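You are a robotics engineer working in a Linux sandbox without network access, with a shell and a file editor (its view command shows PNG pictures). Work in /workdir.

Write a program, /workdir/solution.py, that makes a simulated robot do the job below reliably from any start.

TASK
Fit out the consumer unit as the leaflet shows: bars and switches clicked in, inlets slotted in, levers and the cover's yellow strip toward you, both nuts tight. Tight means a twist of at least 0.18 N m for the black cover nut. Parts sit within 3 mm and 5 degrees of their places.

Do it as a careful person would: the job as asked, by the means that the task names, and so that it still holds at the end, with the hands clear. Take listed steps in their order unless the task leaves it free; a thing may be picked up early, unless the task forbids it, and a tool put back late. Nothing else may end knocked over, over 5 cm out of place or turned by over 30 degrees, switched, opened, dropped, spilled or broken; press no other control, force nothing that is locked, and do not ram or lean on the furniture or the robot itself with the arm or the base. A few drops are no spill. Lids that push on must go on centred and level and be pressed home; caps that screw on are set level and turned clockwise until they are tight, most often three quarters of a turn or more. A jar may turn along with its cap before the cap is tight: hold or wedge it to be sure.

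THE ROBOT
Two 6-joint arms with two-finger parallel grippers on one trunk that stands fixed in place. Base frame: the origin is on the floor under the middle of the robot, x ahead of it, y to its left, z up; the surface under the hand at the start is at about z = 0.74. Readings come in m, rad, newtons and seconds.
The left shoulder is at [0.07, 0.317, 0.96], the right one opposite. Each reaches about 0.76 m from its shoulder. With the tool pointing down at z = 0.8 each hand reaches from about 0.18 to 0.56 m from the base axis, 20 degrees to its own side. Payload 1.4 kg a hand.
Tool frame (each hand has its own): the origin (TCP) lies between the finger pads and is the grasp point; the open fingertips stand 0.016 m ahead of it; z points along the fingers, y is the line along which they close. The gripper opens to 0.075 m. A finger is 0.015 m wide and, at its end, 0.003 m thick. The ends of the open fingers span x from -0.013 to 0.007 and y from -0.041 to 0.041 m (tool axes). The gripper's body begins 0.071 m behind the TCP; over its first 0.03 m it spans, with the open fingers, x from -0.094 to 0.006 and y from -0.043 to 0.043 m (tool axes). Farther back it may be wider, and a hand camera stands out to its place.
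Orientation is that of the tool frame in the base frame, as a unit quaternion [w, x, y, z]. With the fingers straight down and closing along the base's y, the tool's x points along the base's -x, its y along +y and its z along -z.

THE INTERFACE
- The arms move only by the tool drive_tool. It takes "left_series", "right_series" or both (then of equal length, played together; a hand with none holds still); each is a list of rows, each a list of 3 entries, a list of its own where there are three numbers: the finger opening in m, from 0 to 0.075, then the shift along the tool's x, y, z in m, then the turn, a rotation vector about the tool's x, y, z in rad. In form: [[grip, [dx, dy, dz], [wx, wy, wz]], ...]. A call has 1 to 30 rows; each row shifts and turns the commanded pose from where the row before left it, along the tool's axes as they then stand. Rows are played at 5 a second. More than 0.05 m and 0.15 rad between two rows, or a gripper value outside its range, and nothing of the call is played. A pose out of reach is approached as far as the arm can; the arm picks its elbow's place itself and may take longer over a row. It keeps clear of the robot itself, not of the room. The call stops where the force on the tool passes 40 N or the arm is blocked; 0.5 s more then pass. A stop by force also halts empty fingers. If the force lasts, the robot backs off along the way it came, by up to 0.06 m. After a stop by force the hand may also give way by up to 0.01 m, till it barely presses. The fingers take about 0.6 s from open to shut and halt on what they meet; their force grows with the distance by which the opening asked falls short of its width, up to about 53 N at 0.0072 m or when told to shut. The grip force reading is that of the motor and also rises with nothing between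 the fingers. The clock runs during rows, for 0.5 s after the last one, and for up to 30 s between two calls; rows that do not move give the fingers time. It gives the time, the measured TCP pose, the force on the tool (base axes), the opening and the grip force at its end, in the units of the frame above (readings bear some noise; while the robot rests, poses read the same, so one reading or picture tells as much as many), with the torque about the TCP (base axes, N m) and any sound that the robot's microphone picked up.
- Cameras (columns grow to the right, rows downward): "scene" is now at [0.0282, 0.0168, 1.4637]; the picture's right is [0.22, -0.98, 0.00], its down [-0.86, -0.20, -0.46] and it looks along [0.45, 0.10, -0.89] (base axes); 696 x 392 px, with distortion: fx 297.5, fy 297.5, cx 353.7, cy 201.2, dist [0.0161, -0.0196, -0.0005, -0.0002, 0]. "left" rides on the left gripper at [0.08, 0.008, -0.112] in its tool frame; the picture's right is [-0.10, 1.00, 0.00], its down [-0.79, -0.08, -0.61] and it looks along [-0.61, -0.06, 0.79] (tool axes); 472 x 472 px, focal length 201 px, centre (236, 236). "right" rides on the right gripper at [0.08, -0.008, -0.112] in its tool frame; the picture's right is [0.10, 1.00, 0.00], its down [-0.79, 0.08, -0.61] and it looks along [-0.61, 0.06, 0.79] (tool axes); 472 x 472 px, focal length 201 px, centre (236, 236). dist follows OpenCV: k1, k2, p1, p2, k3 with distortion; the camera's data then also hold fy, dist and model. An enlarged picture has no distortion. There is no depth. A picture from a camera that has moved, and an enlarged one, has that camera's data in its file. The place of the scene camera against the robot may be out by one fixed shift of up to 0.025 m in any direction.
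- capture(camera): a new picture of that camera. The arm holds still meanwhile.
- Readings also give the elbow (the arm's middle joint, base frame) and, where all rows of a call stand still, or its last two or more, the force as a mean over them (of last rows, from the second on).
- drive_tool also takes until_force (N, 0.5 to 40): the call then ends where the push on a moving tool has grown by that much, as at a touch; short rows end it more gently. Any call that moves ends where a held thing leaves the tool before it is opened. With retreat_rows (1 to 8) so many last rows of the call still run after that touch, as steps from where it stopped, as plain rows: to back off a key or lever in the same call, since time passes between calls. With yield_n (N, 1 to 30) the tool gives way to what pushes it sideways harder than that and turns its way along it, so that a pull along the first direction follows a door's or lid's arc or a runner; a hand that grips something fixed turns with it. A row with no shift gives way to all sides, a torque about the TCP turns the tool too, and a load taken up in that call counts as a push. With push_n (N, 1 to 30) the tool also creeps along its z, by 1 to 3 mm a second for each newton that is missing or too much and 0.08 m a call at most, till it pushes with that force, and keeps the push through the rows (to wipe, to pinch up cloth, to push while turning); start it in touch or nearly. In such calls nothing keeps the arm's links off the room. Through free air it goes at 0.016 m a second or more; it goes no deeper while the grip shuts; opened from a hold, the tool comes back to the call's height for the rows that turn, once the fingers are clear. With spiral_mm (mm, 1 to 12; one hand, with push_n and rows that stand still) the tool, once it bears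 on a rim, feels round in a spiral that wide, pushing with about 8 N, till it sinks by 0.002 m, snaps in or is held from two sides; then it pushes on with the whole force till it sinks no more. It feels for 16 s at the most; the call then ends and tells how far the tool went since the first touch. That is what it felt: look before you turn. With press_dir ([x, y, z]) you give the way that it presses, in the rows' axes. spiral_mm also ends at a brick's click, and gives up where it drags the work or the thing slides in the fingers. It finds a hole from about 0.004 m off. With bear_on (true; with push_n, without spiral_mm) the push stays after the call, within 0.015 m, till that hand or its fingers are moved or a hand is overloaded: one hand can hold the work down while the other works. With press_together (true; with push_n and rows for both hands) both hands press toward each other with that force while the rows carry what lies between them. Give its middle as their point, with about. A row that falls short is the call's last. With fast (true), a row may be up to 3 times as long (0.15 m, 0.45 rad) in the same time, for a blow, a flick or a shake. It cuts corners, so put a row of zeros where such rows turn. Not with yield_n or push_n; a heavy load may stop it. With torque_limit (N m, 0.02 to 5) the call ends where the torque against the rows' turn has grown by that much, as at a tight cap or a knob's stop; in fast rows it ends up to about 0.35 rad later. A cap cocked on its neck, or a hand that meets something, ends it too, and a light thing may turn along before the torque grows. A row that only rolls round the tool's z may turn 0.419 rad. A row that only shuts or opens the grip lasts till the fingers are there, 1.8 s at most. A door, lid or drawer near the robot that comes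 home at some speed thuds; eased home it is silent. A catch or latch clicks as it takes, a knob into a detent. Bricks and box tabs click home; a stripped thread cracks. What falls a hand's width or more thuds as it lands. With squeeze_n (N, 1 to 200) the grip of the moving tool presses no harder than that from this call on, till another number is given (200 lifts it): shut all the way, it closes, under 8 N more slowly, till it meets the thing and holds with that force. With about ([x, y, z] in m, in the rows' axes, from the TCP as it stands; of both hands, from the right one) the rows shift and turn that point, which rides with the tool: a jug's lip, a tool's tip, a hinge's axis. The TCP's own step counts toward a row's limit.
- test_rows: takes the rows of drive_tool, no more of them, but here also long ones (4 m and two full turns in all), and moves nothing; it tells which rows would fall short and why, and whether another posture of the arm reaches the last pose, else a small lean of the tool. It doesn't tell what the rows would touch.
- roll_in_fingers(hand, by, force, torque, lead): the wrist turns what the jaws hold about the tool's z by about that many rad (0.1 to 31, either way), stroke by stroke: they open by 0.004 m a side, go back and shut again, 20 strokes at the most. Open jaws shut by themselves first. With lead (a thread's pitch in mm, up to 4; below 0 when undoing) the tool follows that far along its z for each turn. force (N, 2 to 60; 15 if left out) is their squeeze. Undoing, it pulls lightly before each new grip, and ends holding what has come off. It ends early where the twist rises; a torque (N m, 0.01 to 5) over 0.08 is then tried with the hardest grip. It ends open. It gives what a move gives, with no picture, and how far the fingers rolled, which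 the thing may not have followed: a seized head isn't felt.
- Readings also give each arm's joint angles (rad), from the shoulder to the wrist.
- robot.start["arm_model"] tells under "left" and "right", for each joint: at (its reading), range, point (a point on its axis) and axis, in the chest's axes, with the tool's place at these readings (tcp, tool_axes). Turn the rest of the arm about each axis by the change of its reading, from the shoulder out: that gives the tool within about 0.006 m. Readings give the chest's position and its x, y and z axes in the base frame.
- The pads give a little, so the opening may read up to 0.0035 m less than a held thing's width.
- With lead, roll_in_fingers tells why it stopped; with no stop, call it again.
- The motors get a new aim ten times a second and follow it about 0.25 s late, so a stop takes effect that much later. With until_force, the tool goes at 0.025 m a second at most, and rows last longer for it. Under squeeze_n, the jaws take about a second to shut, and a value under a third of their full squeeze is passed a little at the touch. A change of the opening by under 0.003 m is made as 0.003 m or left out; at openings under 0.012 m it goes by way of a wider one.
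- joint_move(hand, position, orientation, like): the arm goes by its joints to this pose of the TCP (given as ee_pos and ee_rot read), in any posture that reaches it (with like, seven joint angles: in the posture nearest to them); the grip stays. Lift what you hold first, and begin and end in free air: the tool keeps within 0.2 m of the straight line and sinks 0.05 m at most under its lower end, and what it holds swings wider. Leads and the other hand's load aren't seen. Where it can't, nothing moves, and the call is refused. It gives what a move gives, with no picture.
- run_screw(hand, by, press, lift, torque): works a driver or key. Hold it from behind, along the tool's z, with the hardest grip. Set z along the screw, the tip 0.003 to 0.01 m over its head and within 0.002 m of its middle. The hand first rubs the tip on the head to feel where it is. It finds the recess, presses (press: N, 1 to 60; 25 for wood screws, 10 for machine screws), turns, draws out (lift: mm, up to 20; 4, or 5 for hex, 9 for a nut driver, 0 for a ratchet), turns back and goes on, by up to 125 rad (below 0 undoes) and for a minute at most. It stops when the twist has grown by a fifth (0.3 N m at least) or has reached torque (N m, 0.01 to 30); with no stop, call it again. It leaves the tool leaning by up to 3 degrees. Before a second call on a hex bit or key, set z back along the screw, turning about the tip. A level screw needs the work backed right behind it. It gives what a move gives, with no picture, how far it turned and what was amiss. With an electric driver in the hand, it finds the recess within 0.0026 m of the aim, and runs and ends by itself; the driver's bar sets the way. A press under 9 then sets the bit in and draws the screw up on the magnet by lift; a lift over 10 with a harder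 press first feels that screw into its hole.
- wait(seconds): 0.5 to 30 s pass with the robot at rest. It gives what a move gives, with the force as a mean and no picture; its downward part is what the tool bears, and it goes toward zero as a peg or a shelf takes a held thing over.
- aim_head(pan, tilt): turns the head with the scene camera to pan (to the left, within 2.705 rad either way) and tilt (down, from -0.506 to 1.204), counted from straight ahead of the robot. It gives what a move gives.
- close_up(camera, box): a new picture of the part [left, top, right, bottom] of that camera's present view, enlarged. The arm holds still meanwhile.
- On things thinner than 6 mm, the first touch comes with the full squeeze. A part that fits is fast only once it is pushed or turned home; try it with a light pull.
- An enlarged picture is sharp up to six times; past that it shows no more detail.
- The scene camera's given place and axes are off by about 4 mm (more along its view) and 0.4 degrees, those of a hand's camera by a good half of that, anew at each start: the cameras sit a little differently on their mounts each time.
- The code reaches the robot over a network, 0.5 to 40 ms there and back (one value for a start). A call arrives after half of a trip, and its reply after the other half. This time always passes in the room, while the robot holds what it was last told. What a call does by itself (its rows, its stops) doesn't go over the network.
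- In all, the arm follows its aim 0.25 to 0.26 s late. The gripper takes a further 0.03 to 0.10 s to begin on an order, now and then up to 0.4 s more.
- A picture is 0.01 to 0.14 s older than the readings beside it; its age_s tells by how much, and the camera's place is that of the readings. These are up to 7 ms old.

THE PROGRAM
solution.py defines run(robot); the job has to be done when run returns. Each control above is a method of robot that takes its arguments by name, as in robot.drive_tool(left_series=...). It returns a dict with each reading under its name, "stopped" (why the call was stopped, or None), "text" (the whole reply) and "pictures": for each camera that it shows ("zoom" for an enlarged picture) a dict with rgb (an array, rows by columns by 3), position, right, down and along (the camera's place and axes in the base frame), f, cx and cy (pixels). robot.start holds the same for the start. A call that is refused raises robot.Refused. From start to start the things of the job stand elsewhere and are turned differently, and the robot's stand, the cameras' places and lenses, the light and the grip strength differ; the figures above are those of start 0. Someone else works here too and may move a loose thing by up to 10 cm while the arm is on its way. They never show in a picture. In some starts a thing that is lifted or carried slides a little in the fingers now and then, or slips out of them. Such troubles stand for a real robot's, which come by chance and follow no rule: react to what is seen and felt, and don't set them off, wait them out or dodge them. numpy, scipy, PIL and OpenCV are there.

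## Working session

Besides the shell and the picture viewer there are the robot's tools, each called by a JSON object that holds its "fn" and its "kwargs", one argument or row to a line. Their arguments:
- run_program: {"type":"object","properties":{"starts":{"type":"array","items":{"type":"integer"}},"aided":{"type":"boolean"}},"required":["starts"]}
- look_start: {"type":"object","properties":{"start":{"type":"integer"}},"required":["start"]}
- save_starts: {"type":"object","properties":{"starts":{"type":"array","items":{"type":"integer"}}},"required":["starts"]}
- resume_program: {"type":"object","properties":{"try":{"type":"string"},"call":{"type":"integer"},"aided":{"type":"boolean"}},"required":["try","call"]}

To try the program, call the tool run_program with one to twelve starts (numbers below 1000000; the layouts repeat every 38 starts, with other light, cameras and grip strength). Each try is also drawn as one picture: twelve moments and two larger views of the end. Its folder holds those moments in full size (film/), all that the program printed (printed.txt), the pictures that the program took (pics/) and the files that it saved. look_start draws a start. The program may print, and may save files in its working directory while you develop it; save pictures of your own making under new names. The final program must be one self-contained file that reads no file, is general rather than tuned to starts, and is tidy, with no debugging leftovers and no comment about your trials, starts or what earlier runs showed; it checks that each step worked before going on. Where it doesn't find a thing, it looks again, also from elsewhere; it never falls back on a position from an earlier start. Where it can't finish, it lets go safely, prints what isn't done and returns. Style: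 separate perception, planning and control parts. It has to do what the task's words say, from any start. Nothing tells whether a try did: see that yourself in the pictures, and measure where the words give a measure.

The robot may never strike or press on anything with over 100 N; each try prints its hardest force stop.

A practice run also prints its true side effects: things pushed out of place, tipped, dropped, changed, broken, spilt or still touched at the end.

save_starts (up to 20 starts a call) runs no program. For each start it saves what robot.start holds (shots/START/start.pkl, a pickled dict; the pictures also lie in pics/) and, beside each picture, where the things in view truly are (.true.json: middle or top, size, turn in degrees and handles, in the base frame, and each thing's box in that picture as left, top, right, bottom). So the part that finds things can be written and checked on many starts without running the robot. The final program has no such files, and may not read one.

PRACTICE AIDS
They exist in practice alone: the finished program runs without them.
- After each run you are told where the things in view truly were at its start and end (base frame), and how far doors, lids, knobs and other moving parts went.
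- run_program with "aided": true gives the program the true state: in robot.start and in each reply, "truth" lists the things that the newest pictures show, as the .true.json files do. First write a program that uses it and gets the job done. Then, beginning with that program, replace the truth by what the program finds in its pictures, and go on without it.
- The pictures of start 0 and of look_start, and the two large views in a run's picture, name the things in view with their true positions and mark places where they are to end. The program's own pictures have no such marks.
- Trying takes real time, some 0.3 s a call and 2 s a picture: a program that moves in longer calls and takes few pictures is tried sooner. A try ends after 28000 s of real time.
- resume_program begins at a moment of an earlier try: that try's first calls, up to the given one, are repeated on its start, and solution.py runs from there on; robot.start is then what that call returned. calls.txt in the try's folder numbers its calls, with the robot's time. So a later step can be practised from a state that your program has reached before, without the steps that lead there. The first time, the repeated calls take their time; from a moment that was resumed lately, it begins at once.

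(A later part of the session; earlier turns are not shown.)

```bash
cd /workdir/dev && wc -l src/*.py && cat src/h_plan.py
```

```text
   177 src/a_geom.py
   113 src/b_shapes.py
   118 src/c_models.py
   279 src/d_vision.py
   286 src/e_detect.py
   109 src/f_track.py
    90 src/g_world.py
   470 src/h_plan.py
   283 src/i_arm.py
   527 src/j_job.py
  2452 total


# ======================================================================================
# Planning: grasps, set-downs and ways
# ======================================================================================

PAD = np.array([-1, 0, 8]) * MM  # the point of the tool that is put on a pinch
OPEN, FINGER_GAP = 0.075, 6 * MM
FINGER_OUTLINE = np.vstack([np.linspace((tip, 0, 16), (root, 0, -34), 51) for tip, root in ((6.5, 6.5), (-5, -54))]) * MM


def mirrored(*points):
    return sorted({(sx * x, sy * y, z) for x, y, z in points for sx in SIDES for sy in SIDES})


def pinches(kind):
    """Where a thing can be held: closing axis, width, points (mm), cost to carry and to mount it so."""
    never = np.inf
    if kind in SWITCHES:
        width, aside = (17.7, 2.5) if kind == "breaker" else (35.7, 7)
        return [(EY, 44.2, [(0, 0, 56)], 0, 0), (EY, 44.2, [(0, 0, 59)], 0.05, 0.05),
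                (EY, 44.2, mirrored((aside, 0, 59)), 0.1, 0.1), (EY, 44.2, [(aside + 2.5, 0, 59)], 0.15, 0.15),
                (EY, 44.2, [(aside + 2.5, 0, 62)], 0.25, 0.25), (EX, width, [(0, 0, 48)], 0.1, never),
                (EX, width, mirrored((0, 28, 35)), 0.4, never), (EZ, 44, mirrored((aside, 34, 22)), 0.5, never)]
    if kind in BARS:
        return [(EY, 13, [(0, 0, 12)], 0, 0), (EY, 13, [(0, 0, 14.5)], 0.1, 0.1),
                (EX, 60, mirrored((0, 3.5, 11)), 0.05, never), (EX, 60, mirrored((0, 4.5, 14)), 0.15, never),
                (EX, 60, mirrored((0, 6, 14)), 0.3, never), (EX, 60, [(0, 0, 16.5)], 0.3, 0.8),
                (EZ, 26, mirrored((0, 3.5, 13)), 0.2, never), (EZ, 26, mirrored((14, 6, 13)), 0.4, never)]
    if kind == "inlet":
        return [(EY, 14.8, [(0, 0, 22)], 0, 0), (EY, 14.8, [(0, 0, 29)], 0.1, 0.1),
                (EX, 44, [(0, 0, 24)], 0.2, never), (EX, 44, [(0, 0, 35), (0, 0, 37.5)], 0.35, 0.1),
                (EX, 44, mirrored((0, 2.5, 24), (0, 5, 26)), 0.3, never), (EZ, 36, mirrored((0, 2.5, 18)), 0.2, never)]
    if kind == "nut":
        return [(EX, 24, [(0, 0, 21)], 0, 0), (EX, 24, mirrored((0, 0, 15), (0, 2.5, 23)), 0.3, never)]
    return [(EY, 52.8, mirrored((x, 0, z)), cost + x / 70, cost + x / 70)
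            for x in (0, 20, 40, 70) for z, cost in ((43, 0), (45.5, 0.2), (47, 0.4))]


def pulls(kind):
    """Pinches at the very edge of a lying switch, good enough to drag it: at a foot, an end or the nose."""
    sites = ((EY, 23.2, 29.4, -5, 0.2), (EZ, 44, 39, 22, 0), (EY, 44.2, 0, 64, 0))
    return [(axis, width, mirrored((SHAPES[kind].high[0] / MM - depth, y, z)), cost + 2 / depth, np.inf)
            for axis, width, y, z, cost in sites for depth in (3, 9)]


class Grasps:
    """All grasps of one kind of thing, as arrays over (pinch and side, tilt)."""

    def __init__(self, kind, places=pinches, step=5):
        poses, rest, tilts = [], [], np.arange(0, 360, step) * DEG
        for axis, width, points, carry, mount in places(kind):
            for point, side in itertools.product(points, SIDES):
                across = np.roll(axis, 1)
                R = rot(tilts[:, None] * axis) @ np.column_stack([np.cross(side * axis, across), side * axis, across])
                poses.append(pose(np.array(point) * MM - R @ PAD, R))
                rest.append((width * MM, carry, mount))
        self.T = np.array(poses)
        self.width, carry, self.mount_cost = np.repeat(np.array(rest).T[..., None], len(tilts), 2)
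        centres = gripper_points(self.T, self.width + 2 * FINGER_GAP)
        slack = (SHAPES[kind].distance(centres, 0.04) - GRIPPER[:, 3]).min(-1)
        self.cost = np.where(slack > 1.4 * MM, carry, np.inf)
        if kind in SWITCHES and kind != "main switch":  # the fingers should not rub the nose of the neighbour on the left
            x, _, z = np.moveaxis(FINGER_OUTLINE @ np.swapaxes(self.T[..., :3, :3], -1, -2) + self.T[..., None, :3, 3], -1, 0)
            beyond = np.where(z < 66 * MM, -x - SHAPES[kind].high[0], -MM).max(-1) / MM
            self.mount_cost = self.mount_cost + 0.15 * (beyond + 1) + 0.6 * np.maximum(beyond - 4, 0)


grasps_of = functools.cache(Grasps)


def gripper_spheres():
    """Spheres that fill the shut gripper: centre, radius, and the side to which each opens."""
    rows = [(88, 0, -123, 17, 0)] + [(x, 0, -122, 9, 0) for x in (0, 20, 40, 60)]
    rows += [(-44, 0, z, 30, 0) for z in (-100, -130, -160)] + [(-83, 0, -98, 15, 0)]
    rows += [(x, y, -76, 12, 0) for x in (-82, -57, -31, -6) for y in (-33, -11, 11, 33)]
    for side in SIDES:
        rows += [(x, side * y, z, 2, side) for x, z in ((-92, -54), (4, -54), (-44, -65)) for y in (6, 18, 30)]
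        for z in (14.6, 10, 5, -1, -8, -16, -25, -35, -48):
            back = np.interp(-z, (-16, 34, 48), (-5, -54, -78))
            radius = np.interp(-z, (-16, 10, 52), (1.3, 4, 13))
            count = int(np.ceil((6.5 - back) / (radius + 6))) + 1
            rows += [(x, side * radius, z, radius, side) for x in np.linspace(back + 1.4 * radius, 6.5 - radius, count)]
    return np.array(rows) * (MM, MM, MM, MM, 1)


GRIPPER = gripper_spheres()


def gripper_points(T, opening):
    local = GRIPPER[:, :3] + (np.asarray(opening)[..., None] / 2 * GRIPPER[:, 4])[..., None] * EY
    return local @ np.swapaxes(T[..., :3, :3], -1, -2) + T[..., None, :3, 3]


def hand_points(kinematics, T, opening):
    centres = gripper_points(T, opening)
    centres[:, :5] += kinematics.camera_skew * GRIPPER[:5, :1] * T[:, None, :3, 1]
    return centres


def arm_spheres(model, q, opening):
    """Centres and radii, margins included, of spheres round gripper, wrist and forearm."""
    joints, axes, T = model.rough_chain(q)
    wrist = [joints[:, 4] + s * axes[:, 4] for s in (0, 0.035, 0.07)]
    forearm = [joints[:, 3] + s * (joints[:, 2] - joints[:, 3]) for s in (0, 0.2, 0.4)]
    centres = np.concatenate([hand_points(model.kinematics, T, opening), np.stack(wrist + forearm, 1)], 1)
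    return centres, np.r_[GRIPPER[:, 3] + 0.03 * np.linalg.norm(GRIPPER[:, :3] - 2 * PAD, axis=1), [0.048] * 6]


def room_to_itself(kinematics, q, opening):
    """How far the hand keeps from trunk and upper arm as the robot reckons it, less a margin."""
    joints, _, T = kinematics.chain(q)
    centres = hand_points(kinematics, T, opening)
    upper, offsets = joints[:, 2:3] - joints[:, 1:2], centres - joints[:, 1:2]
    along = np.clip((offsets * upper).sum(2, keepdims=True) / kinematics.UPPER ** 2, -0.3, 1)
    to_arm = (np.linalg.norm(offsets - along * upper, axis=2) - GRIPPER[:, 3]).min(1) - 0.05
    radii = GRIPPER[:, 3] + 0.026 * (np.arange(len(GRIPPER)) == 0)
    return np.minimum(to_arm, slack(centres, radii, [Body("trunk", np.eye(4))], 0.04)[:, 0]) - 7 * MM


def slack(centres, radii, bodies, far=0.03):
    """For each set of spheres, its distance from each body, up to `far`."""
    result = np.full((len(centres), len(bodies)), far)
    points, radii = centres.reshape(-1, 3), np.broadcast_to(radii, centres.shape[:2]).ravel()
    (x, y, z), reach = np.ascontiguousarray(points.T), radii + far
    for k, body in enumerate(bodies):
        middle, half = body.middle, np.abs(body.T[:3, :3]) @ (body.shape.high - body.shape.middle)
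        close = np.flatnonzero(np.abs(y - middle[1]) < half[1] + reach)
        close = close[(np.abs(x[close] - middle[0]) < half[0] + reach[close]) & (z[close] < middle[2] + half[2] + reach[close])]
        if len(close):
            distance = body.shape.distance(apply(inv(body.T), points[close]), reach[close]) - radii[close]
            np.minimum.at(result[:, k], close // centres.shape[1], distance)
    return result


def same_poses(kind, T):
    """The poses in which a thing looks and fits as in this one."""
    count = 24 if kind == "nut" else 2 if kind in BARS + ("inlet",) else 1
    return list(T @ pose(rotation=rot(np.arange(count)[:, None] * 2 * np.pi / count * EZ)))


def skewed(tools, angle):
    """Tool poses turned about the upright through their pads."""
    R = rot(angle * EZ) @ tools[..., :3, :3]
    return pose(tools[..., :3, 3] + (tools[..., :3, :3] - R) @ PAD, R)


def opening_for(width, skew=0):
    return np.minimum(width + 2 * FINGER_GAP + 0.07 * abs(skew), OPEN)


# A pose of a thing along its way. With a skew, the fingers come at an angle and turn the thing as they shut.
Stage = collections.namedtuple("Stage", "role T price skew", defaults=(0, 0))
Move = collections.namedtuple("Move", "cost aim grasp hand width opening source pick place target blockers")


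class Planner:
    """Finds the cheapest chain of grasps and set-downs that brings a thing to its place."""
    LIFT = 0.06
    LEAST_ROOM = 0.07
    BLOCKER_COST = 2.5

    def __init__(self, world, models):
        self.world, self.models = world, models
        self.shunned = []  # hands and tool poses that have failed

    def free_spots(self, body, away_from=(), count=6):
        """Roomy places on the table, well apart and within easy reach."""
        x, y = np.mgrid[0.235:0.62:0.015, -0.66:0.67:0.015].reshape(2, -1)
        spots = np.column_stack([x, y, np.full_like(x, TABLE_Z)])
        need = 0.1 if body.kind == "cover" else body.shape.radius
        room = slack(spots[:, None], 0.0, self.world.others(body), need + 0.08).min(1) - need
        inside = self.world.inside_table(spots) - need
        room = np.minimum(room, 3 * (inside - 0.01))
        reach = np.array([np.linalg.norm(spots[:, :2] - m.kinematics.root[:2], axis=1) for m in self.models.values()])
        usable = (room > 8 * MM) & (reach.min(0) < 0.52)
        for other in away_from:
            usable &= np.linalg.norm(spots - other.middle, axis=1) > 0.15
        strain = np.maximum(np.abs(reach - 0.38) - 0.06, 0)
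        merit, chosen = room + 0.7 * np.minimum(inside, 0.1) - 0.05 * np.linalg.norm(spots - body.middle, axis=1), []
        for cost in itertools.islice(itertools.cycle((strain[0], strain[1], strain.sum(0))), count):
            worth = np.where(usable, merit - cost, -np.inf)
            if worth.max() > -np.inf:
                chosen.append(spots[worth.argmax()])
                usable &= np.linalg.norm(spots - chosen[-1], axis=1) > 0.07
        return chosen

    def _stations(self, body, away_from=()):
        """Poses in which the thing could be set down on the way: as it rests now, or upright."""
        up = np.round(body.T[2, :3])
        ups = [EZ] if up[2] > 0 else [EZ, up] if up[2] == 0 and body.kind != "nut" else [EZ, FALLEN_UPS["nut"][1]]
        return [resting(body.kind, up, x, y, yaw) for x, y, _ in self.free_spots(body, away_from)
                for up in ups for yaw in np.arange(0, 360, 20) * DEG]

    def _strain(self, hand, tools):
        """What it costs an arm to take these poses; infinite where it cannot."""
        model = self.models[hand]
        (q, room), (_, above) = (model.rough_joints(shifted(tools, z * EZ)) for z in (0, self.LIFT))
        room = np.minimum(np.minimum(room, above), 1.25 - np.abs(q[..., 4]))
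        cost = 0.3 * (1 + tools[..., 2, 2]) + 0.5 * np.exp(-np.abs(room) / 0.12) + np.exp(-(model.kinematics.bend(q) / 0.55) ** 2)
        return np.where(room > self.LEAST_ROOM, cost, np.inf)

    def _reach_costs(self, grasps, stages):
        """Costs over (stage, hand, pinch, tilt) as far as the arms' reach and the table decide them."""
        costs = np.full((len(stages), len(HANDS)) + grasps.cost.shape, np.inf, np.float32)
        poses = np.array([stage.T for stage in stages])
        sorts = np.array([(stage.skew, stage.price, *stage.T[2].round(4)) for stage in stages])
        for sort in np.unique(sorts, axis=0):
            rows = np.flatnonzero((sorts == sort).all(1))
            T = poses[rows[0]] @ grasps.T
            level = (np.abs(T[..., 2, 1]) < 0.2) & (T[..., 2, 2] < -0.2) & np.isfinite(grasps.cost)
            low = gripper_points(T[level], grasps.width[level])[..., 2] - GRIPPER[:, 3] + 0.04 * (GRIPPER[:, 2] - 0.016)
            pinch, tilt = np.argwhere(level)[low.min(1) > TABLE_Z + MM].T
            tools = skewed(poses[rows, None] @ grasps.T[pinch, tilt], sort[0])
            for h, hand in enumerate(HANDS):
                costs[rows[:, None], h, pinch, tilt] = sort[1] + grasps.cost[pinch, tilt] / 2 + self._strain(hand, tools)
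        return costs

    def _slack(self, hand, tools, opening, bodies):
        """The room between the arm and each body; the last is the trunk, which overhangs the table."""
        model = self.models[hand]
        q, above = (model.rough_joints(shifted(tools, z * EZ))[0] for z in (0, self.LIFT))
        gaps = slack(*arm_spheres(model, q, opening), bodies, 0.012)
        for joints in (q, (q + above) / 2, above) * int(tools[:, 0, 3].min() < 0.38):
            gaps[:, -1] = np.minimum(gaps[:, -1], room_to_itself(model.kinematics, joints, opening))
        return gaps

    def _add_clutter(self, costs, grasps, stage, bodies, prices):
        """Adds to one stage's costs what it takes to pass close by bodies or to move them away."""
        for h, hand in enumerate(HANDS):
            open_ = np.isfinite(costs[h])
            if open_.any():
                tools = skewed(stage.T @ grasps.T[open_], stage.skew)
                gaps = self._slack(hand, tools, opening_for(grasps.width[open_], stage.skew), bodies)
                costs[h][open_] += np.where(gaps < MM, prices, 0).sum(1) + 0.4 * np.exp(-np.abs(gaps).min(1) / (3 * MM))

    @staticmethod
    def _starts(body):
        if body.kind == "nut" and abs(body.T[2, 2]) > 0.9:
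            return [Stage("start", T) for T in same_poses("nut", body.T)]
        skews = (0,) if body.kind == "cover" else (0, 1, -1, 2, -2, 3, -3)
        return [Stage("start", body.T, 0.6 * abs(k) ** 1.6, 11 * DEG * k) for k in skews]

    @staticmethod
    def _goals(kind, place):
        """Where a part can be let go. To gain reach it may be high or lean toward the robot; it then settles."""
        options = [(np.eye(4), 0)]
        if kind == "inlet":
            options += [(pose(drop * MM * EZ), 0.06 * drop) for drop in (6, 12)]
        for lean in (3, 6, 9, 12, 15, 18) * (kind in SWITCHES):
            T = turned(np.eye(4), lean * DEG * EX, (0, -25 * MM, 3 * MM))
            options.append((raised(T, max(-2 * MM - apply(T, -40 * MM * EY)[2], 0)), 0.3 + 0.06 * lean))
        for lean in range(2, 16) if kind == "cover" else ():
            T = turned(np.eye(4), lean * DEG * EX, (COVER_TOP - 2.5) * MM * EZ)
            rise = -apply(T, -95 * MM * EY)[2] - (COVER_SEAT - RIM) * MM
            options.append((shifted(T, (0, -0.55 * max(rise - STUD_FREE * MM, 0), rise)), 0.1 * lean + 0.02 * lean ** 2))
        return [Stage("goal", seat @ T, price) for seat in same_poses(kind, place) for T, price in options]

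    def _stages(self, body, place, keep):
        """Where a thing can be taken, set down on the way and mounted."""
        stages = self._starts(body) + [Stage("station", T) for T in self._stations(body, keep)]
        return stages if place is None else stages + self._goals(body.kind, place)

    def _prices(self, bodies, keep):
        """What it costs to move each of these bodies out of the way."""
        return np.array([np.inf if body.fixed or body in keep or body.kind == "cover" else self.BLOCKER_COST for body in bodies])

    def _shun(self, costs, grasps, stages):
        """Adds to the costs of the grasps that are like those which have failed."""
        for (hand, tool), (node, stage) in itertools.product(self.shunned, enumerate(stages)):
            if np.linalg.norm(stage.T[:3, 3] - tool[:3, 3]) < 0.09:
                tools = skewed(stage.T @ grasps.T, stage.skew)
                alike = np.einsum("ij,...ij", tool[:3, :3], tools[..., :3, :3]) > 2.9
                costs[node, HANDS.index(hand)] += 0.6 * alike * (np.linalg.norm(tools[..., :3, 3] - tool[:3, 3], axis=-1) < 0.02)

    def next_move(self, body, place=None, keep=()):
        """The cheaper of lifting a thing and dragging it; or None."""
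        moves = self.first_move(body, place, keep), self.drag(body, keep)
        return min(filter(None, moves), key=lambda move: move.cost, default=None)

    def drag(self, body, keep):
        """A move that pulls a far, lying switch nearer; or None."""
        homes = np.array([(self.models[hand].kinematics.root - body.middle) * (1, 1, 0) for hand in HANDS])
        if body.kind not in SWITCHES or abs(body.T[2, 0]) < 0.9 or np.linalg.norm(homes, axis=1).min() < 0.64:
            return None
        grasps, others, stages = grasps_of(body.kind, pulls, 2), self.world.others(body), self._starts(body)
        costs, prices = self._reach_costs(grasps, stages), self._prices(others, keep)
        self._shun(costs, grasps, stages)
        for stage_costs, stage in zip(costs, stages):
            own = [body] * bool(stage.skew)
            self._add_clutter(stage_costs, grasps, stage, own + others, self._prices(own + others, (body, *keep)))
        node, h, pinch, tilt = np.unravel_index(costs.argmin(), costs.shape)
        pick, width = skewed(body.T @ grasps.T[pinch, tilt], stages[node].skew), grasps.width[pinch, tilt]
        opening, best = opening_for(width, stages[node].skew), None
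        for length, angle in itertools.product((0.03, 0.06, 0.09), np.arange(-45, 46, 15) * DEG):
            shifts = np.linspace(0, rot(angle * EZ) @ unit(homes[h]) * length, 5)[1:]
            gaps = np.minimum(self._slack(HANDS[h], shifted(pick, shifts), np.full(4, opening), others),
                              slack(apply(body.T, body.shape.points) + shifts[:, None], 3 * MM, others)).min(0)
            cost = 4.3 + costs.min() + prices[gaps < MM].sum() + 10 * abs(np.linalg.norm(homes[h] - shifts[-1]) - 0.61) + 0.3 * abs(angle)
            if cost < (best.cost if best else np.inf):
                blockers = list(itertools.compress(others, gaps < MM))
                best = Move(cost, "drag", (h, pinch, tilt), HANDS[h], width, opening, body.T, pick,
                            shifted(pick, shifts[-1]), shifted(body.T, shifts[-1]), blockers)
        return best

    def first_move(self, body, place=None, keep=(), grasp=None):
        """The first move toward a place in the unit, or, without one, out of the way of those to keep."""
        grasps, others, stages = grasps_of(body.kind), self.world.others(body), self._stages(body, place, keep)
        role, costs = np.array([stage.role for stage in stages]), self._reach_costs(grasps, stages)
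        slant = 1 + grasps.T[..., 2, 2]
        costs[role == "goal"] += grasps.mount_cost + (2.5 if body.kind in LATCHING else 1) * slant + 4 * np.maximum(slant - 0.18, 0)
        self._shun(costs, grasps, stages)
        if grasp:
            costs[role == "start"] = np.inf
            costs[(0,) + grasp] = 0
        checked = np.zeros(len(stages), bool)
        checked[0] = bool(grasp)
        while True:
            cost, chain, (h, pinch, tilt) = self._cheapest(costs, role, "station" if place is None else "goal")
            if not np.isfinite(cost):
                return None
            if checked[chain].all():
                break
            for node in set(chain) - set(np.flatnonzero(checked)):
                stage = stages[node]
                bodies = [body] * bool(stage.skew) + others
                prices = self._prices(bodies, bodies if stage.role == "station" else (body, *keep))
                self._add_clutter(costs[node], grasps, stage, bodies, prices)
                if stage.role == "station" and not self.world.has_room(body, stage.T):
                    costs[node] = np.inf
                checked[node] = True
        source, target = stages[chain[0]], stages[chain[1]]
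        pick, width = skewed(source.T @ grasps.T[pinch, tilt], source.skew), grasps.width[pinch, tilt]
        aim = "mount" if target.role == "goal" else "set down"
        lean = 0 if aim == "mount" else min(self.LEANS, key=lambda k: costs[chain[1], h, pinch].take(tilt + k, mode="wrap") + self.LEANS[k])
        tool = target.T @ grasps.T[pinch].take(tilt + lean, 0, mode="wrap")
        openings = opening_for(width, np.array([source.skew, 0]))
        gaps = self._slack(HANDS[h], np.array([pick, tool]), openings, others).min(0)
        blockers = list(itertools.compress(others, gaps < MM))
        return Move(cost, aim, (h, pinch, tilt), HANDS[h], width, openings[0], source.T, pick, tool, target.T, blockers)

    def poke(self, point):
        """A hand and a pose in which its shut fingertips bear on a point from above; or None."""
        yaw, tilt = np.mgrid[0:360:10, -44:45:4].reshape(2, -1, 1) * DEG
        R = rot(yaw * EZ) @ rot((np.pi + tilt) * EY)
        corner = np.where(R[:, 2, :1] < 0, (6.5, 0, 16), (-5, 0, 16)) * MM
        tools = pose(point - (R @ corner[..., None])[..., 0], R)
        costs = np.array([self._strain(hand, tools) + 4 * (1 + R[:, 2, 2]) + (tilt[:, 0] == 0) for hand in HANDS])
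        for hand, row in zip(HANDS, costs):
            row[self._slack(hand, shifted(tools, 2 * MM * EZ), np.zeros(len(tools)), self.world.others(None)).min(1) < MM] = np.inf
        h, best = np.unravel_index(costs.argmin(), costs.shape)
        if np.isfinite(costs.min()):
            return HANDS[h], tools[best]

    def stroke(self, nut):
        """A hand, and the tool's poses in the nut's frame for a long clockwise stroke; or None."""
        grasps, others = grasps_of("nut"), self.world.others(nut)
        poses = np.array(same_poses("nut", nut.T))[::-1]
        stages = [Stage("goal", T) for T in poses]
        costs = self._reach_costs(grasps, stages) + grasps.mount_cost + 1 + grasps.T[..., 2, 2]
        for stage_costs, stage in zip(costs, stages):
            self._add_clutter(stage_costs, grasps, stage, others, np.inf)
        counts = np.arange(3, 16)
        totals = np.array([sum(np.roll(costs, -k, 0) for k in range(count)) / count + 10 / (count - 1) for count in counts])
        length, first, h, pinch, tilt = np.unravel_index(totals.argmin(), totals.shape)
        if np.isfinite(totals.min()):
            return HANDS[h], inv(nut.T) @ np.roll(poses, -first, 0)[:counts[length]] @ grasps.T[pinch, tilt]

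    # A thing may be let go leaning by so many steps of tilt, at this cost; it then settles by itself.
    LEANS = {0: 0, 1: 0.15, -1: 0.15, 2: 0.5, -2: 0.5}

    def _cheapest(self, costs, role, aim):
        """The cost of the best chain, the poses along it, and its first grasp."""
        arrive = costs.copy()
        for lean, price in self.LEANS.items():
            np.minimum(arrive, np.roll(costs, -lean, -1) + price, arrive, where=(role == "station")[:, None, None, None])
        leave, arrive = costs.reshape(len(costs), -1), arrive.reshape(len(costs), -1)
        ends = np.where(role == aim, 0, np.inf).astype(np.float32)
        to_go = ends
        for _ in range(4):
            holding = arrive + np.where(role == "start", np.inf, to_go)[:, None]
            options = 1 + leave + holding.min(0)
            to_go = np.minimum(ends, options.min(1))
        chain = [np.where(role == "start", to_go, np.inf).argmin()]
        while role[chain[-1]] != aim and np.isfinite(to_go[chain[-1]]):
            chain.append(holding[:, options[chain[-1]].argmin()].argmin())
        return to_go[chain[0]], chain, np.unravel_index(options[chain[0]].argmin(), costs.shape[1:])


class Router:
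    """Finds a way through free air for one arm and what it holds."""
    MARGIN = 0.025

    def __init__(self, world, model, opening, load):
        self.bodies, self.model, self.opening = world.others(None), model, opening
        self.load = load  # points on the held thing, in the tool's frame
        self.low, self.high = model.kinematics.low + 0.04, model.kinematics.high - 0.04
        self.low[1:3] = -0.6, -1.22

    def _spheres(self, q):
        centres, radii = arm_spheres(self.model, q, np.full(len(q), self.opening))
        T = self.model.rough_chain(q)[2]
        load = self.load @ np.swapaxes(T[:, :3, :3], 1, 2) + T[:, None, :3, 3]
        return np.concatenate([centres, load], 1), np.r_[radii, np.zeros(len(self.load))]

    def _lifted(self, q, height):
        """A posture above this one with nothing lower than the height, leaning outward if need be."""
        centres, radii = self._spheres(q[None])
        rise = max(TABLE_Z + height - (centres[0, :, 2] - radii).min(), 0)
        T = shifted(self.model.rough_chain(q)[2], rise * EZ)
        out = np.array([np.cos(q[0]), np.sin(q[0]), 0])
        options = [shifted(turned(T, lean * np.cross(out, EZ)), -0.04 * lean * out) for lean in np.arange(0, 1, 0.04)]
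        joints, room = self.model.rough_joints(np.array(options))
        return np.clip(joints[np.minimum(room, 0.06).argmax()], self.low, self.high)

    def _judge(self, corners):
        """The way through these corners, rounded off, and by how much it lacks room."""
        way = np.vstack([np.linspace(a, b, 3 + int(np.abs(b - a) @ (14, 14, 12, 7, 6, 4)), endpoint=False)
                         for a, b in zip(corners, corners[1:])] + [corners[-1]])
        way[1:-1] = (way[:-2] + 4 * way[1:-1] + way[2:]) / 6
        centres, radii = self._spheres(way)
        room = np.minimum(slack(centres, radii, self.bodies, self.MARGIN).min(1), (centres[..., 2] - radii).min(1) - TABLE_Z)
        own = room_to_itself(self.model.kinematics, way, np.full(len(way), self.opening))
        need = self.MARGIN
        for end in (0, -1):
            away = np.linalg.norm(centres - centres[end], axis=2).min(1)
            need = np.minimum(need, room[end] - 3 * MM + 0.3 * np.maximum(away - 0.03, 0))
        return way, np.maximum(need - room, 0).sum() + np.maximum(min(own[0], own[-1], 0) - own, 0).sum()

    def _low_way(self, start, goal):
        """A way on which the held thing goes straight and no higher than it has to; or None."""
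        T = self.model.rough_chain(np.linspace(start, goal, 9))[2]
        T[:, :3, 3] = np.linspace(T[0, :3, 3], T[-1, :3, 3], 9)
        for rise in np.arange(0, 0.061, 0.015):
            q, room = self.model.rough_joints(raised(T, rise))
            way, lack = self._judge(np.vstack([start, q, goal]))
            if lack < 2 * MM and room.min() > 0.05 and np.abs(np.diff(q, axis=0)).max() < 0.8:
                return way
        return None

    def way(self, start, goal):
        """Joint angles from start to goal, or None."""
        if len(self.load) and (way := self._low_way(start, goal)) is not None:
            return way
        random, best, least = np.random.default_rng(0), None, np.inf
        for trial in range(250):
            if trial < 3:
                corners = np.array([start] + [self._lifted(q, 0.115 + 0.04 * trial) for q in (start, goal)] + [goal])
                corners = np.insert(corners, 2, corners[1:3].mean(0), 0)
            else:
                corners = best.copy()
                k = random.integers(1, 4)
                corners[k] = np.clip(corners[k] + random.normal(0, random.choice((0.05, 0.15, 0.4)), 6), self.low, self.high)
            way, lack = self._judge(corners)
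            if lack < 2 * MM:
                return way
            if lack < least:
                best, least = corners, lack
        return None

    def viewpoints(self, mount, points, count=240):
        """Postures all over the work space, high enough for an arm that is badly known, and which points each has in view."""
        q = np.random.default_rng(0).uniform((-1.1, -0.3, -0.9, -0.3, -0.9, -1.9), (1.1, 1.1, 1, 1.45, 0.9, 1.9), (25 * count, 6))
        T = self.model.rough_chain(q)[2]
        q = q[(T[:, 2, 2] < -0.6) & (np.abs(T[:, 2, 3] - 0.93) < 0.05)][:count]
        centres, radii = self._spheres(q)
        q = q[((centres[..., 2] - radii).min(1) > TABLE_Z + 0.125) & (slack(centres, radii, self.bodies, 0.07).min(1) > 0.06)]
        cameras = self.model.rough_chain(q)[2] @ mount
        x, y, z = np.moveaxis((points - cameras[:, None, :3, 3]) @ cameras[:, :3, :3], 2, 0)
        return q, (np.abs(x) < 0.8 * z) & (y > -z) & (y < 0.1 * z) & (z < 0.42)
```

```bash
cd /workdir/dev && cat src/a_geom.py && cat why.py && cat exp8.py && cat build.sh && cat res.sh
```

```text
"""Fits out a consumer unit with two arms: bars, inlets, switches, cover and nuts.

The file has five parts: geometry, models of the things, perception, planning, control.
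Poses are 4 x 4 matrices; lengths are in metres unless a model table says millimetres.
"""
import collections
import contextlib
import copy
import functools
import itertools

import cv2
import numpy as np
from scipy.spatial import ConvexHull
from scipy.spatial.transform import Rotation

# ======================================================================================
# Geometry and arm kinematics
# ======================================================================================

DEG = np.pi / 180
MM = 1e-3
EX, EY, EZ = np.eye(3)
HANDS = ("left", "right")
TABLE_Z = 0.74


def unit(v):
    v = np.asarray(v, float)
    return v / np.maximum(np.linalg.norm(v, axis=-1, keepdims=True), 1e-12)


def rot(vector):
    return Rotation.from_rotvec(np.array(vector, float)).as_matrix()


def rotvec(matrix):
    return Rotation.from_matrix(matrix[..., :3, :3]).as_rotvec()


def pose(position=(0, 0, 0), rotation=np.eye(3)):
    position, rotation = np.asarray(position, float), np.asarray(rotation, float)
    T = np.zeros(np.broadcast_shapes(position.shape[:-1], rotation.shape[:-2]) + (4, 4))
    T[..., :3, :3], T[..., :3, 3], T[..., 3, 3] = rotation, position, 1
    return T


def inv(T):
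    R = np.swapaxes(T[..., :3, :3], -1, -2)
    return pose(-(R @ T[..., :3, 3:])[..., 0], R)


def apply(T, points):
    return np.asarray(points, float) @ T[:3, :3].T + T[:3, 3]


def shifted(T, shift):
    """T moved by a vector that is given in the outer frame."""
    return pose(shift) @ T


def raised(T, height):
    return shifted(T, height * EZ)


def turned(T, vector, about=None):
    """T turned by a rotation vector about a point, both given in the outer frame."""
    about = T[:3, 3] if about is None else np.asarray(about, float)
    R = rot(vector)
    return pose(about - R @ about, R) @ T


def between(A, B, fractions):
    """Poses on the straight way from A to B."""
    s = np.asarray(fractions, float)[..., None]
    turn = rotvec(B[:3, :3] @ A[:3, :3].T)
    return pose(A[:3, 3] + s * (B[:3, 3] - A[:3, 3]), rot(s * turn) @ A[:3, :3])


def gap(A, B):
    """Distance and angle between two poses."""
    return (float(np.linalg.norm(A[:3, 3] - B[:3, 3])),
            float(np.linalg.norm(rotvec(A[:3, :3] @ B[:3, :3].T))))


def wrap(angle):
    return (angle + np.pi) % (2 * np.pi) - np.pi


class Kinematics:
    """Closed-form kinematics of one arm, for whole arrays of poses or joint angles at once.

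    The six angles are: swing, shoulder, elbow, wrist pitch, wrist yaw, roll. With all of them
    at zero the upper arm is upright, and forearm and tool point ahead.
    """
    SHOULDER_OUT, UPPER, FORE, FORE_UP, WRIST = 0.02, 0.264, 0.245, 0.06, 0.074
    WRIST_IN_TOOL = np.array([-0.044, 0.0, -0.1663])
    TOOL_AT_ZERO = np.array([[0.0, 0, 1], [0, 1, 0], [-1, 0, 0]])
    STIFFNESS = np.array([80.0, 80, 80, 10, 10, 10])
    JOINTS = [0, 1, 3, 4, 5, 6]
    READING_AT_ZERO = np.array([0, 0, np.pi / 2, 0, np.pi / 2, 0])

    def __init__(self, hand, arm_model, chest):
        self.sign = np.array([-1, 1, 1, 1, 1, -1] if hand == "left" else [1, 1, 1, 1, -1, 1])
        self.camera_skew = 0.1 if hand == "left" else -0.1
        points = np.array(arm_model["point"]) + chest
        self.root = np.array([points[0, 0], points[0, 1], points[1, 2]])
        ends = self.from_reading(np.array(arm_model["range"]).T)
        self.low, self.high = ends.min(0), ends.max(0)

    def from_reading(self, reading):
        return (np.asarray(reading)[..., self.JOINTS] - self.READING_AT_ZERO) * self.sign

    def chain(self, q):
        """Points on the six joints, their axes, and the tool's pose."""
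        q = np.asarray(q, float)
        axes_at_zero = (EZ, EY, EY, EY, EZ, EX)
        links = (self.SHOULDER_OUT * EX, self.UPPER * EZ, self.FORE * EX + self.FORE_UP * EZ,
                 self.WRIST * EX, 0 * EX, -self.TOOL_AT_ZERO @ self.WRIST_IN_TOOL)
        R = np.broadcast_to(np.eye(3), q.shape[:-1] + (3, 3))
        p = np.broadcast_to(self.root, q.shape[:-1] + (3,))
        points, axes = [], []
        for j in range(6):
            points.append(p)
            axes.append(R @ axes_at_zero[j])
            R = R @ rot(q[..., j, None].reshape(-1, 1) * axes_at_zero[j]).reshape(R.shape)
            p = p + R @ links[j]
        return np.stack(points, -2), np.stack(axes, -2), pose(p, R @ self.TOOL_AT_ZERO)

    def forward(self, q):
        return self.chain(q)[2]

    def bend(self, q):
        """The elbow's angle from straight."""
        return q[..., 2] + np.pi / 2 - np.arctan2(self.FORE_UP, self.FORE)

    def jacobian(self, q):
        """Shift and turn of the tool for a unit turn of each joint."""
        points, axes, T = self.chain(q)
        return np.vstack([np.cross(axes, T[:3, 3] - points).T, axes.T])

    def weight_torques(self, q):
        """The torques that the arm's own weight puts on its joints."""
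        points, axes, T = self.chain(q)
        weights = ((15, points[1:3].mean(0), 1), (15, (points[2] + 2 * points[3]) / 3, 2),
                   (4, points[4] + 0.04 * axes[4], 3), (8, apply(T, (-0.04, 0, -0.09)), 5))
        return sum((np.cross(place - points, -weight * EZ) * axes).sum(1) * (np.arange(6) <= link)
                   for weight, place, link in weights)

    def give(self, q, point):
        """How far each joint gives for a newton along x, y and z at a point of the tool."""
        points, axes, T = self.chain(q)
        return np.cross(axes, apply(T, point) - points) / self.STIFFNESS[:, None]

    def inverse(self, T, offsets=0.0):
        """Joint angles, less offsets, for tool poses, and how far (rad) they keep from the nearest limit."""
        R = T[..., :3, :3]
        wrist = T[..., :3, 3] + R @ self.WRIST_IN_TOOL - self.root
        swing = np.arctan2(wrist[..., 1], wrist[..., 0])
        zero = np.zeros_like(swing)
        out = np.stack([np.cos(swing), np.sin(swing), zero], -1)
        side = np.stack([-np.sin(swing), np.cos(swing), zero], -1)
        z = R[..., 2]
        pitch = np.arctan2(-z[..., 2], (z * out).sum(-1))
        yaw = np.arcsin(np.clip((z * side).sum(-1), -1, 1))
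        down = -(out * np.sin(pitch)[..., None] + EZ * np.cos(pitch)[..., None])
        roll = np.arctan2(-(R[..., 1] * down).sum(-1), (R[..., 0] * down).sum(-1))
        r = np.hypot(wrist[..., 0], wrist[..., 1]) - self.SHOULDER_OUT - self.WRIST * np.cos(pitch)
        h = wrist[..., 2] + self.WRIST * np.sin(pitch)
        fore = np.hypot(self.FORE, self.FORE_UP)
        cosine = (r * r + h * h - self.UPPER ** 2 - fore ** 2) / (2 * self.UPPER * fore)
        bend = np.arccos(np.clip(cosine, -1, 1))
        shoulder = np.arctan2(r, h) - np.arctan2(fore * np.sin(bend), self.UPPER + fore * np.cos(bend))
        elbow = bend - np.pi / 2 + np.arctan2(self.FORE_UP, self.FORE)
        q = np.stack([swing, shoulder, elbow, wrap(pitch - shoulder - elbow), yaw, roll], -1) - offsets
        room = np.minimum(np.minimum(q - self.low, self.high - q).min(-1), bend / 2)
        return q, np.where(np.abs(cosine) <= 1, room, np.minimum(room, 1 - np.abs(cosine)))
# why.py RUN : explain reach options at the last checkpoint
exec(open('/workdir/dev/off.py').read())
run=sys.argv[1]; n=int(sys.argv[2]) if len(sys.argv)>2 else max(int(f[:-4]) for f in os.listdir('/workdir/runs/%s/ck'%run))
job,step=ck(run,n)[:2]; P=job.planner; W=job.world; place=W.unit.T@step.place; g=grasps_of(step.kind)
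print(n,step.name,'place',place[:3,3]/MM,'yaw %.0f'%(np.arctan2(W.unit.T[1,0],W.unit.T[0,0])/DEG),[(h,a.model.rough_chain(np.zeros(6))[0][0]/MM) for h,a in job.arms.items()])
for b in W.loose(step.kind):
    S=P._stages(b,place,()); c=P._reach_costs(g,S); role=np.array([s.role for s in S]); c[role=='goal']+=g.mount_cost
    print(' body',b.middle/MM,'yaw %.0f'%(np.arctan2(b.T[1,0],b.T[0,0])/DEG),'spots',[s[:2]/MM for s in P.free_spots(b)])
    for r in ('start','station','goal'):
        before=np.isfinite(c[role==r]).sum((0,2,3))
        for k in np.flatnonzero(role==r):
            o=W.others(b); P._add_clutter(c[k],g,S[k],o,P._prices(o,o if r=='station' else ()))
            if r=='station' and not W.has_room(b,S[k].T): c[k]=np.inf
        print('  ',r,before,np.isfinite(c[role==r]).sum((0,2,3)), sorted({(h,p,t) for _,h,p,t in np.argwhere(np.isfinite(c[role==r])).tolist()})[:0 if r=='station' else 12])

def run(robot):
  job=Job(Spy(robot)); S=int(os.getcwd().split('start')[-1])
  try:
    job.begin()
    for k in {7:range(7,19),121:range(7,19),94:range(0,19)}.get(S,range(19)):
        job.do(job.steps[k])
    job.use(None)
    checkpoint(job,'end')
  except Exception: say(traceback.format_exc())
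  import resource; say('mem',resource.getrusage(0).ru_maxrss//1000,'cpu',time.process_time())
  finish()
#!/bin/bash
# usage: build.sh [exp file]   (dev build with logging)
cd /workdir; cat dev/src/*.py dev/devlib.py ${1:+dev/$1} > solution.py; python3 -m py_compile solution.py; rm -rf __pycache__
#!/bin/bash
# res.sh RUN CALL [COUNT]: build a resume program
cd /workdir/dev; sed "s/RUN/'$1'/; s/CALL/$2/; s/COUNT/${3:-19}/" exp21.py > /workdir/dev/_e.py; ./build.sh _e.py
```

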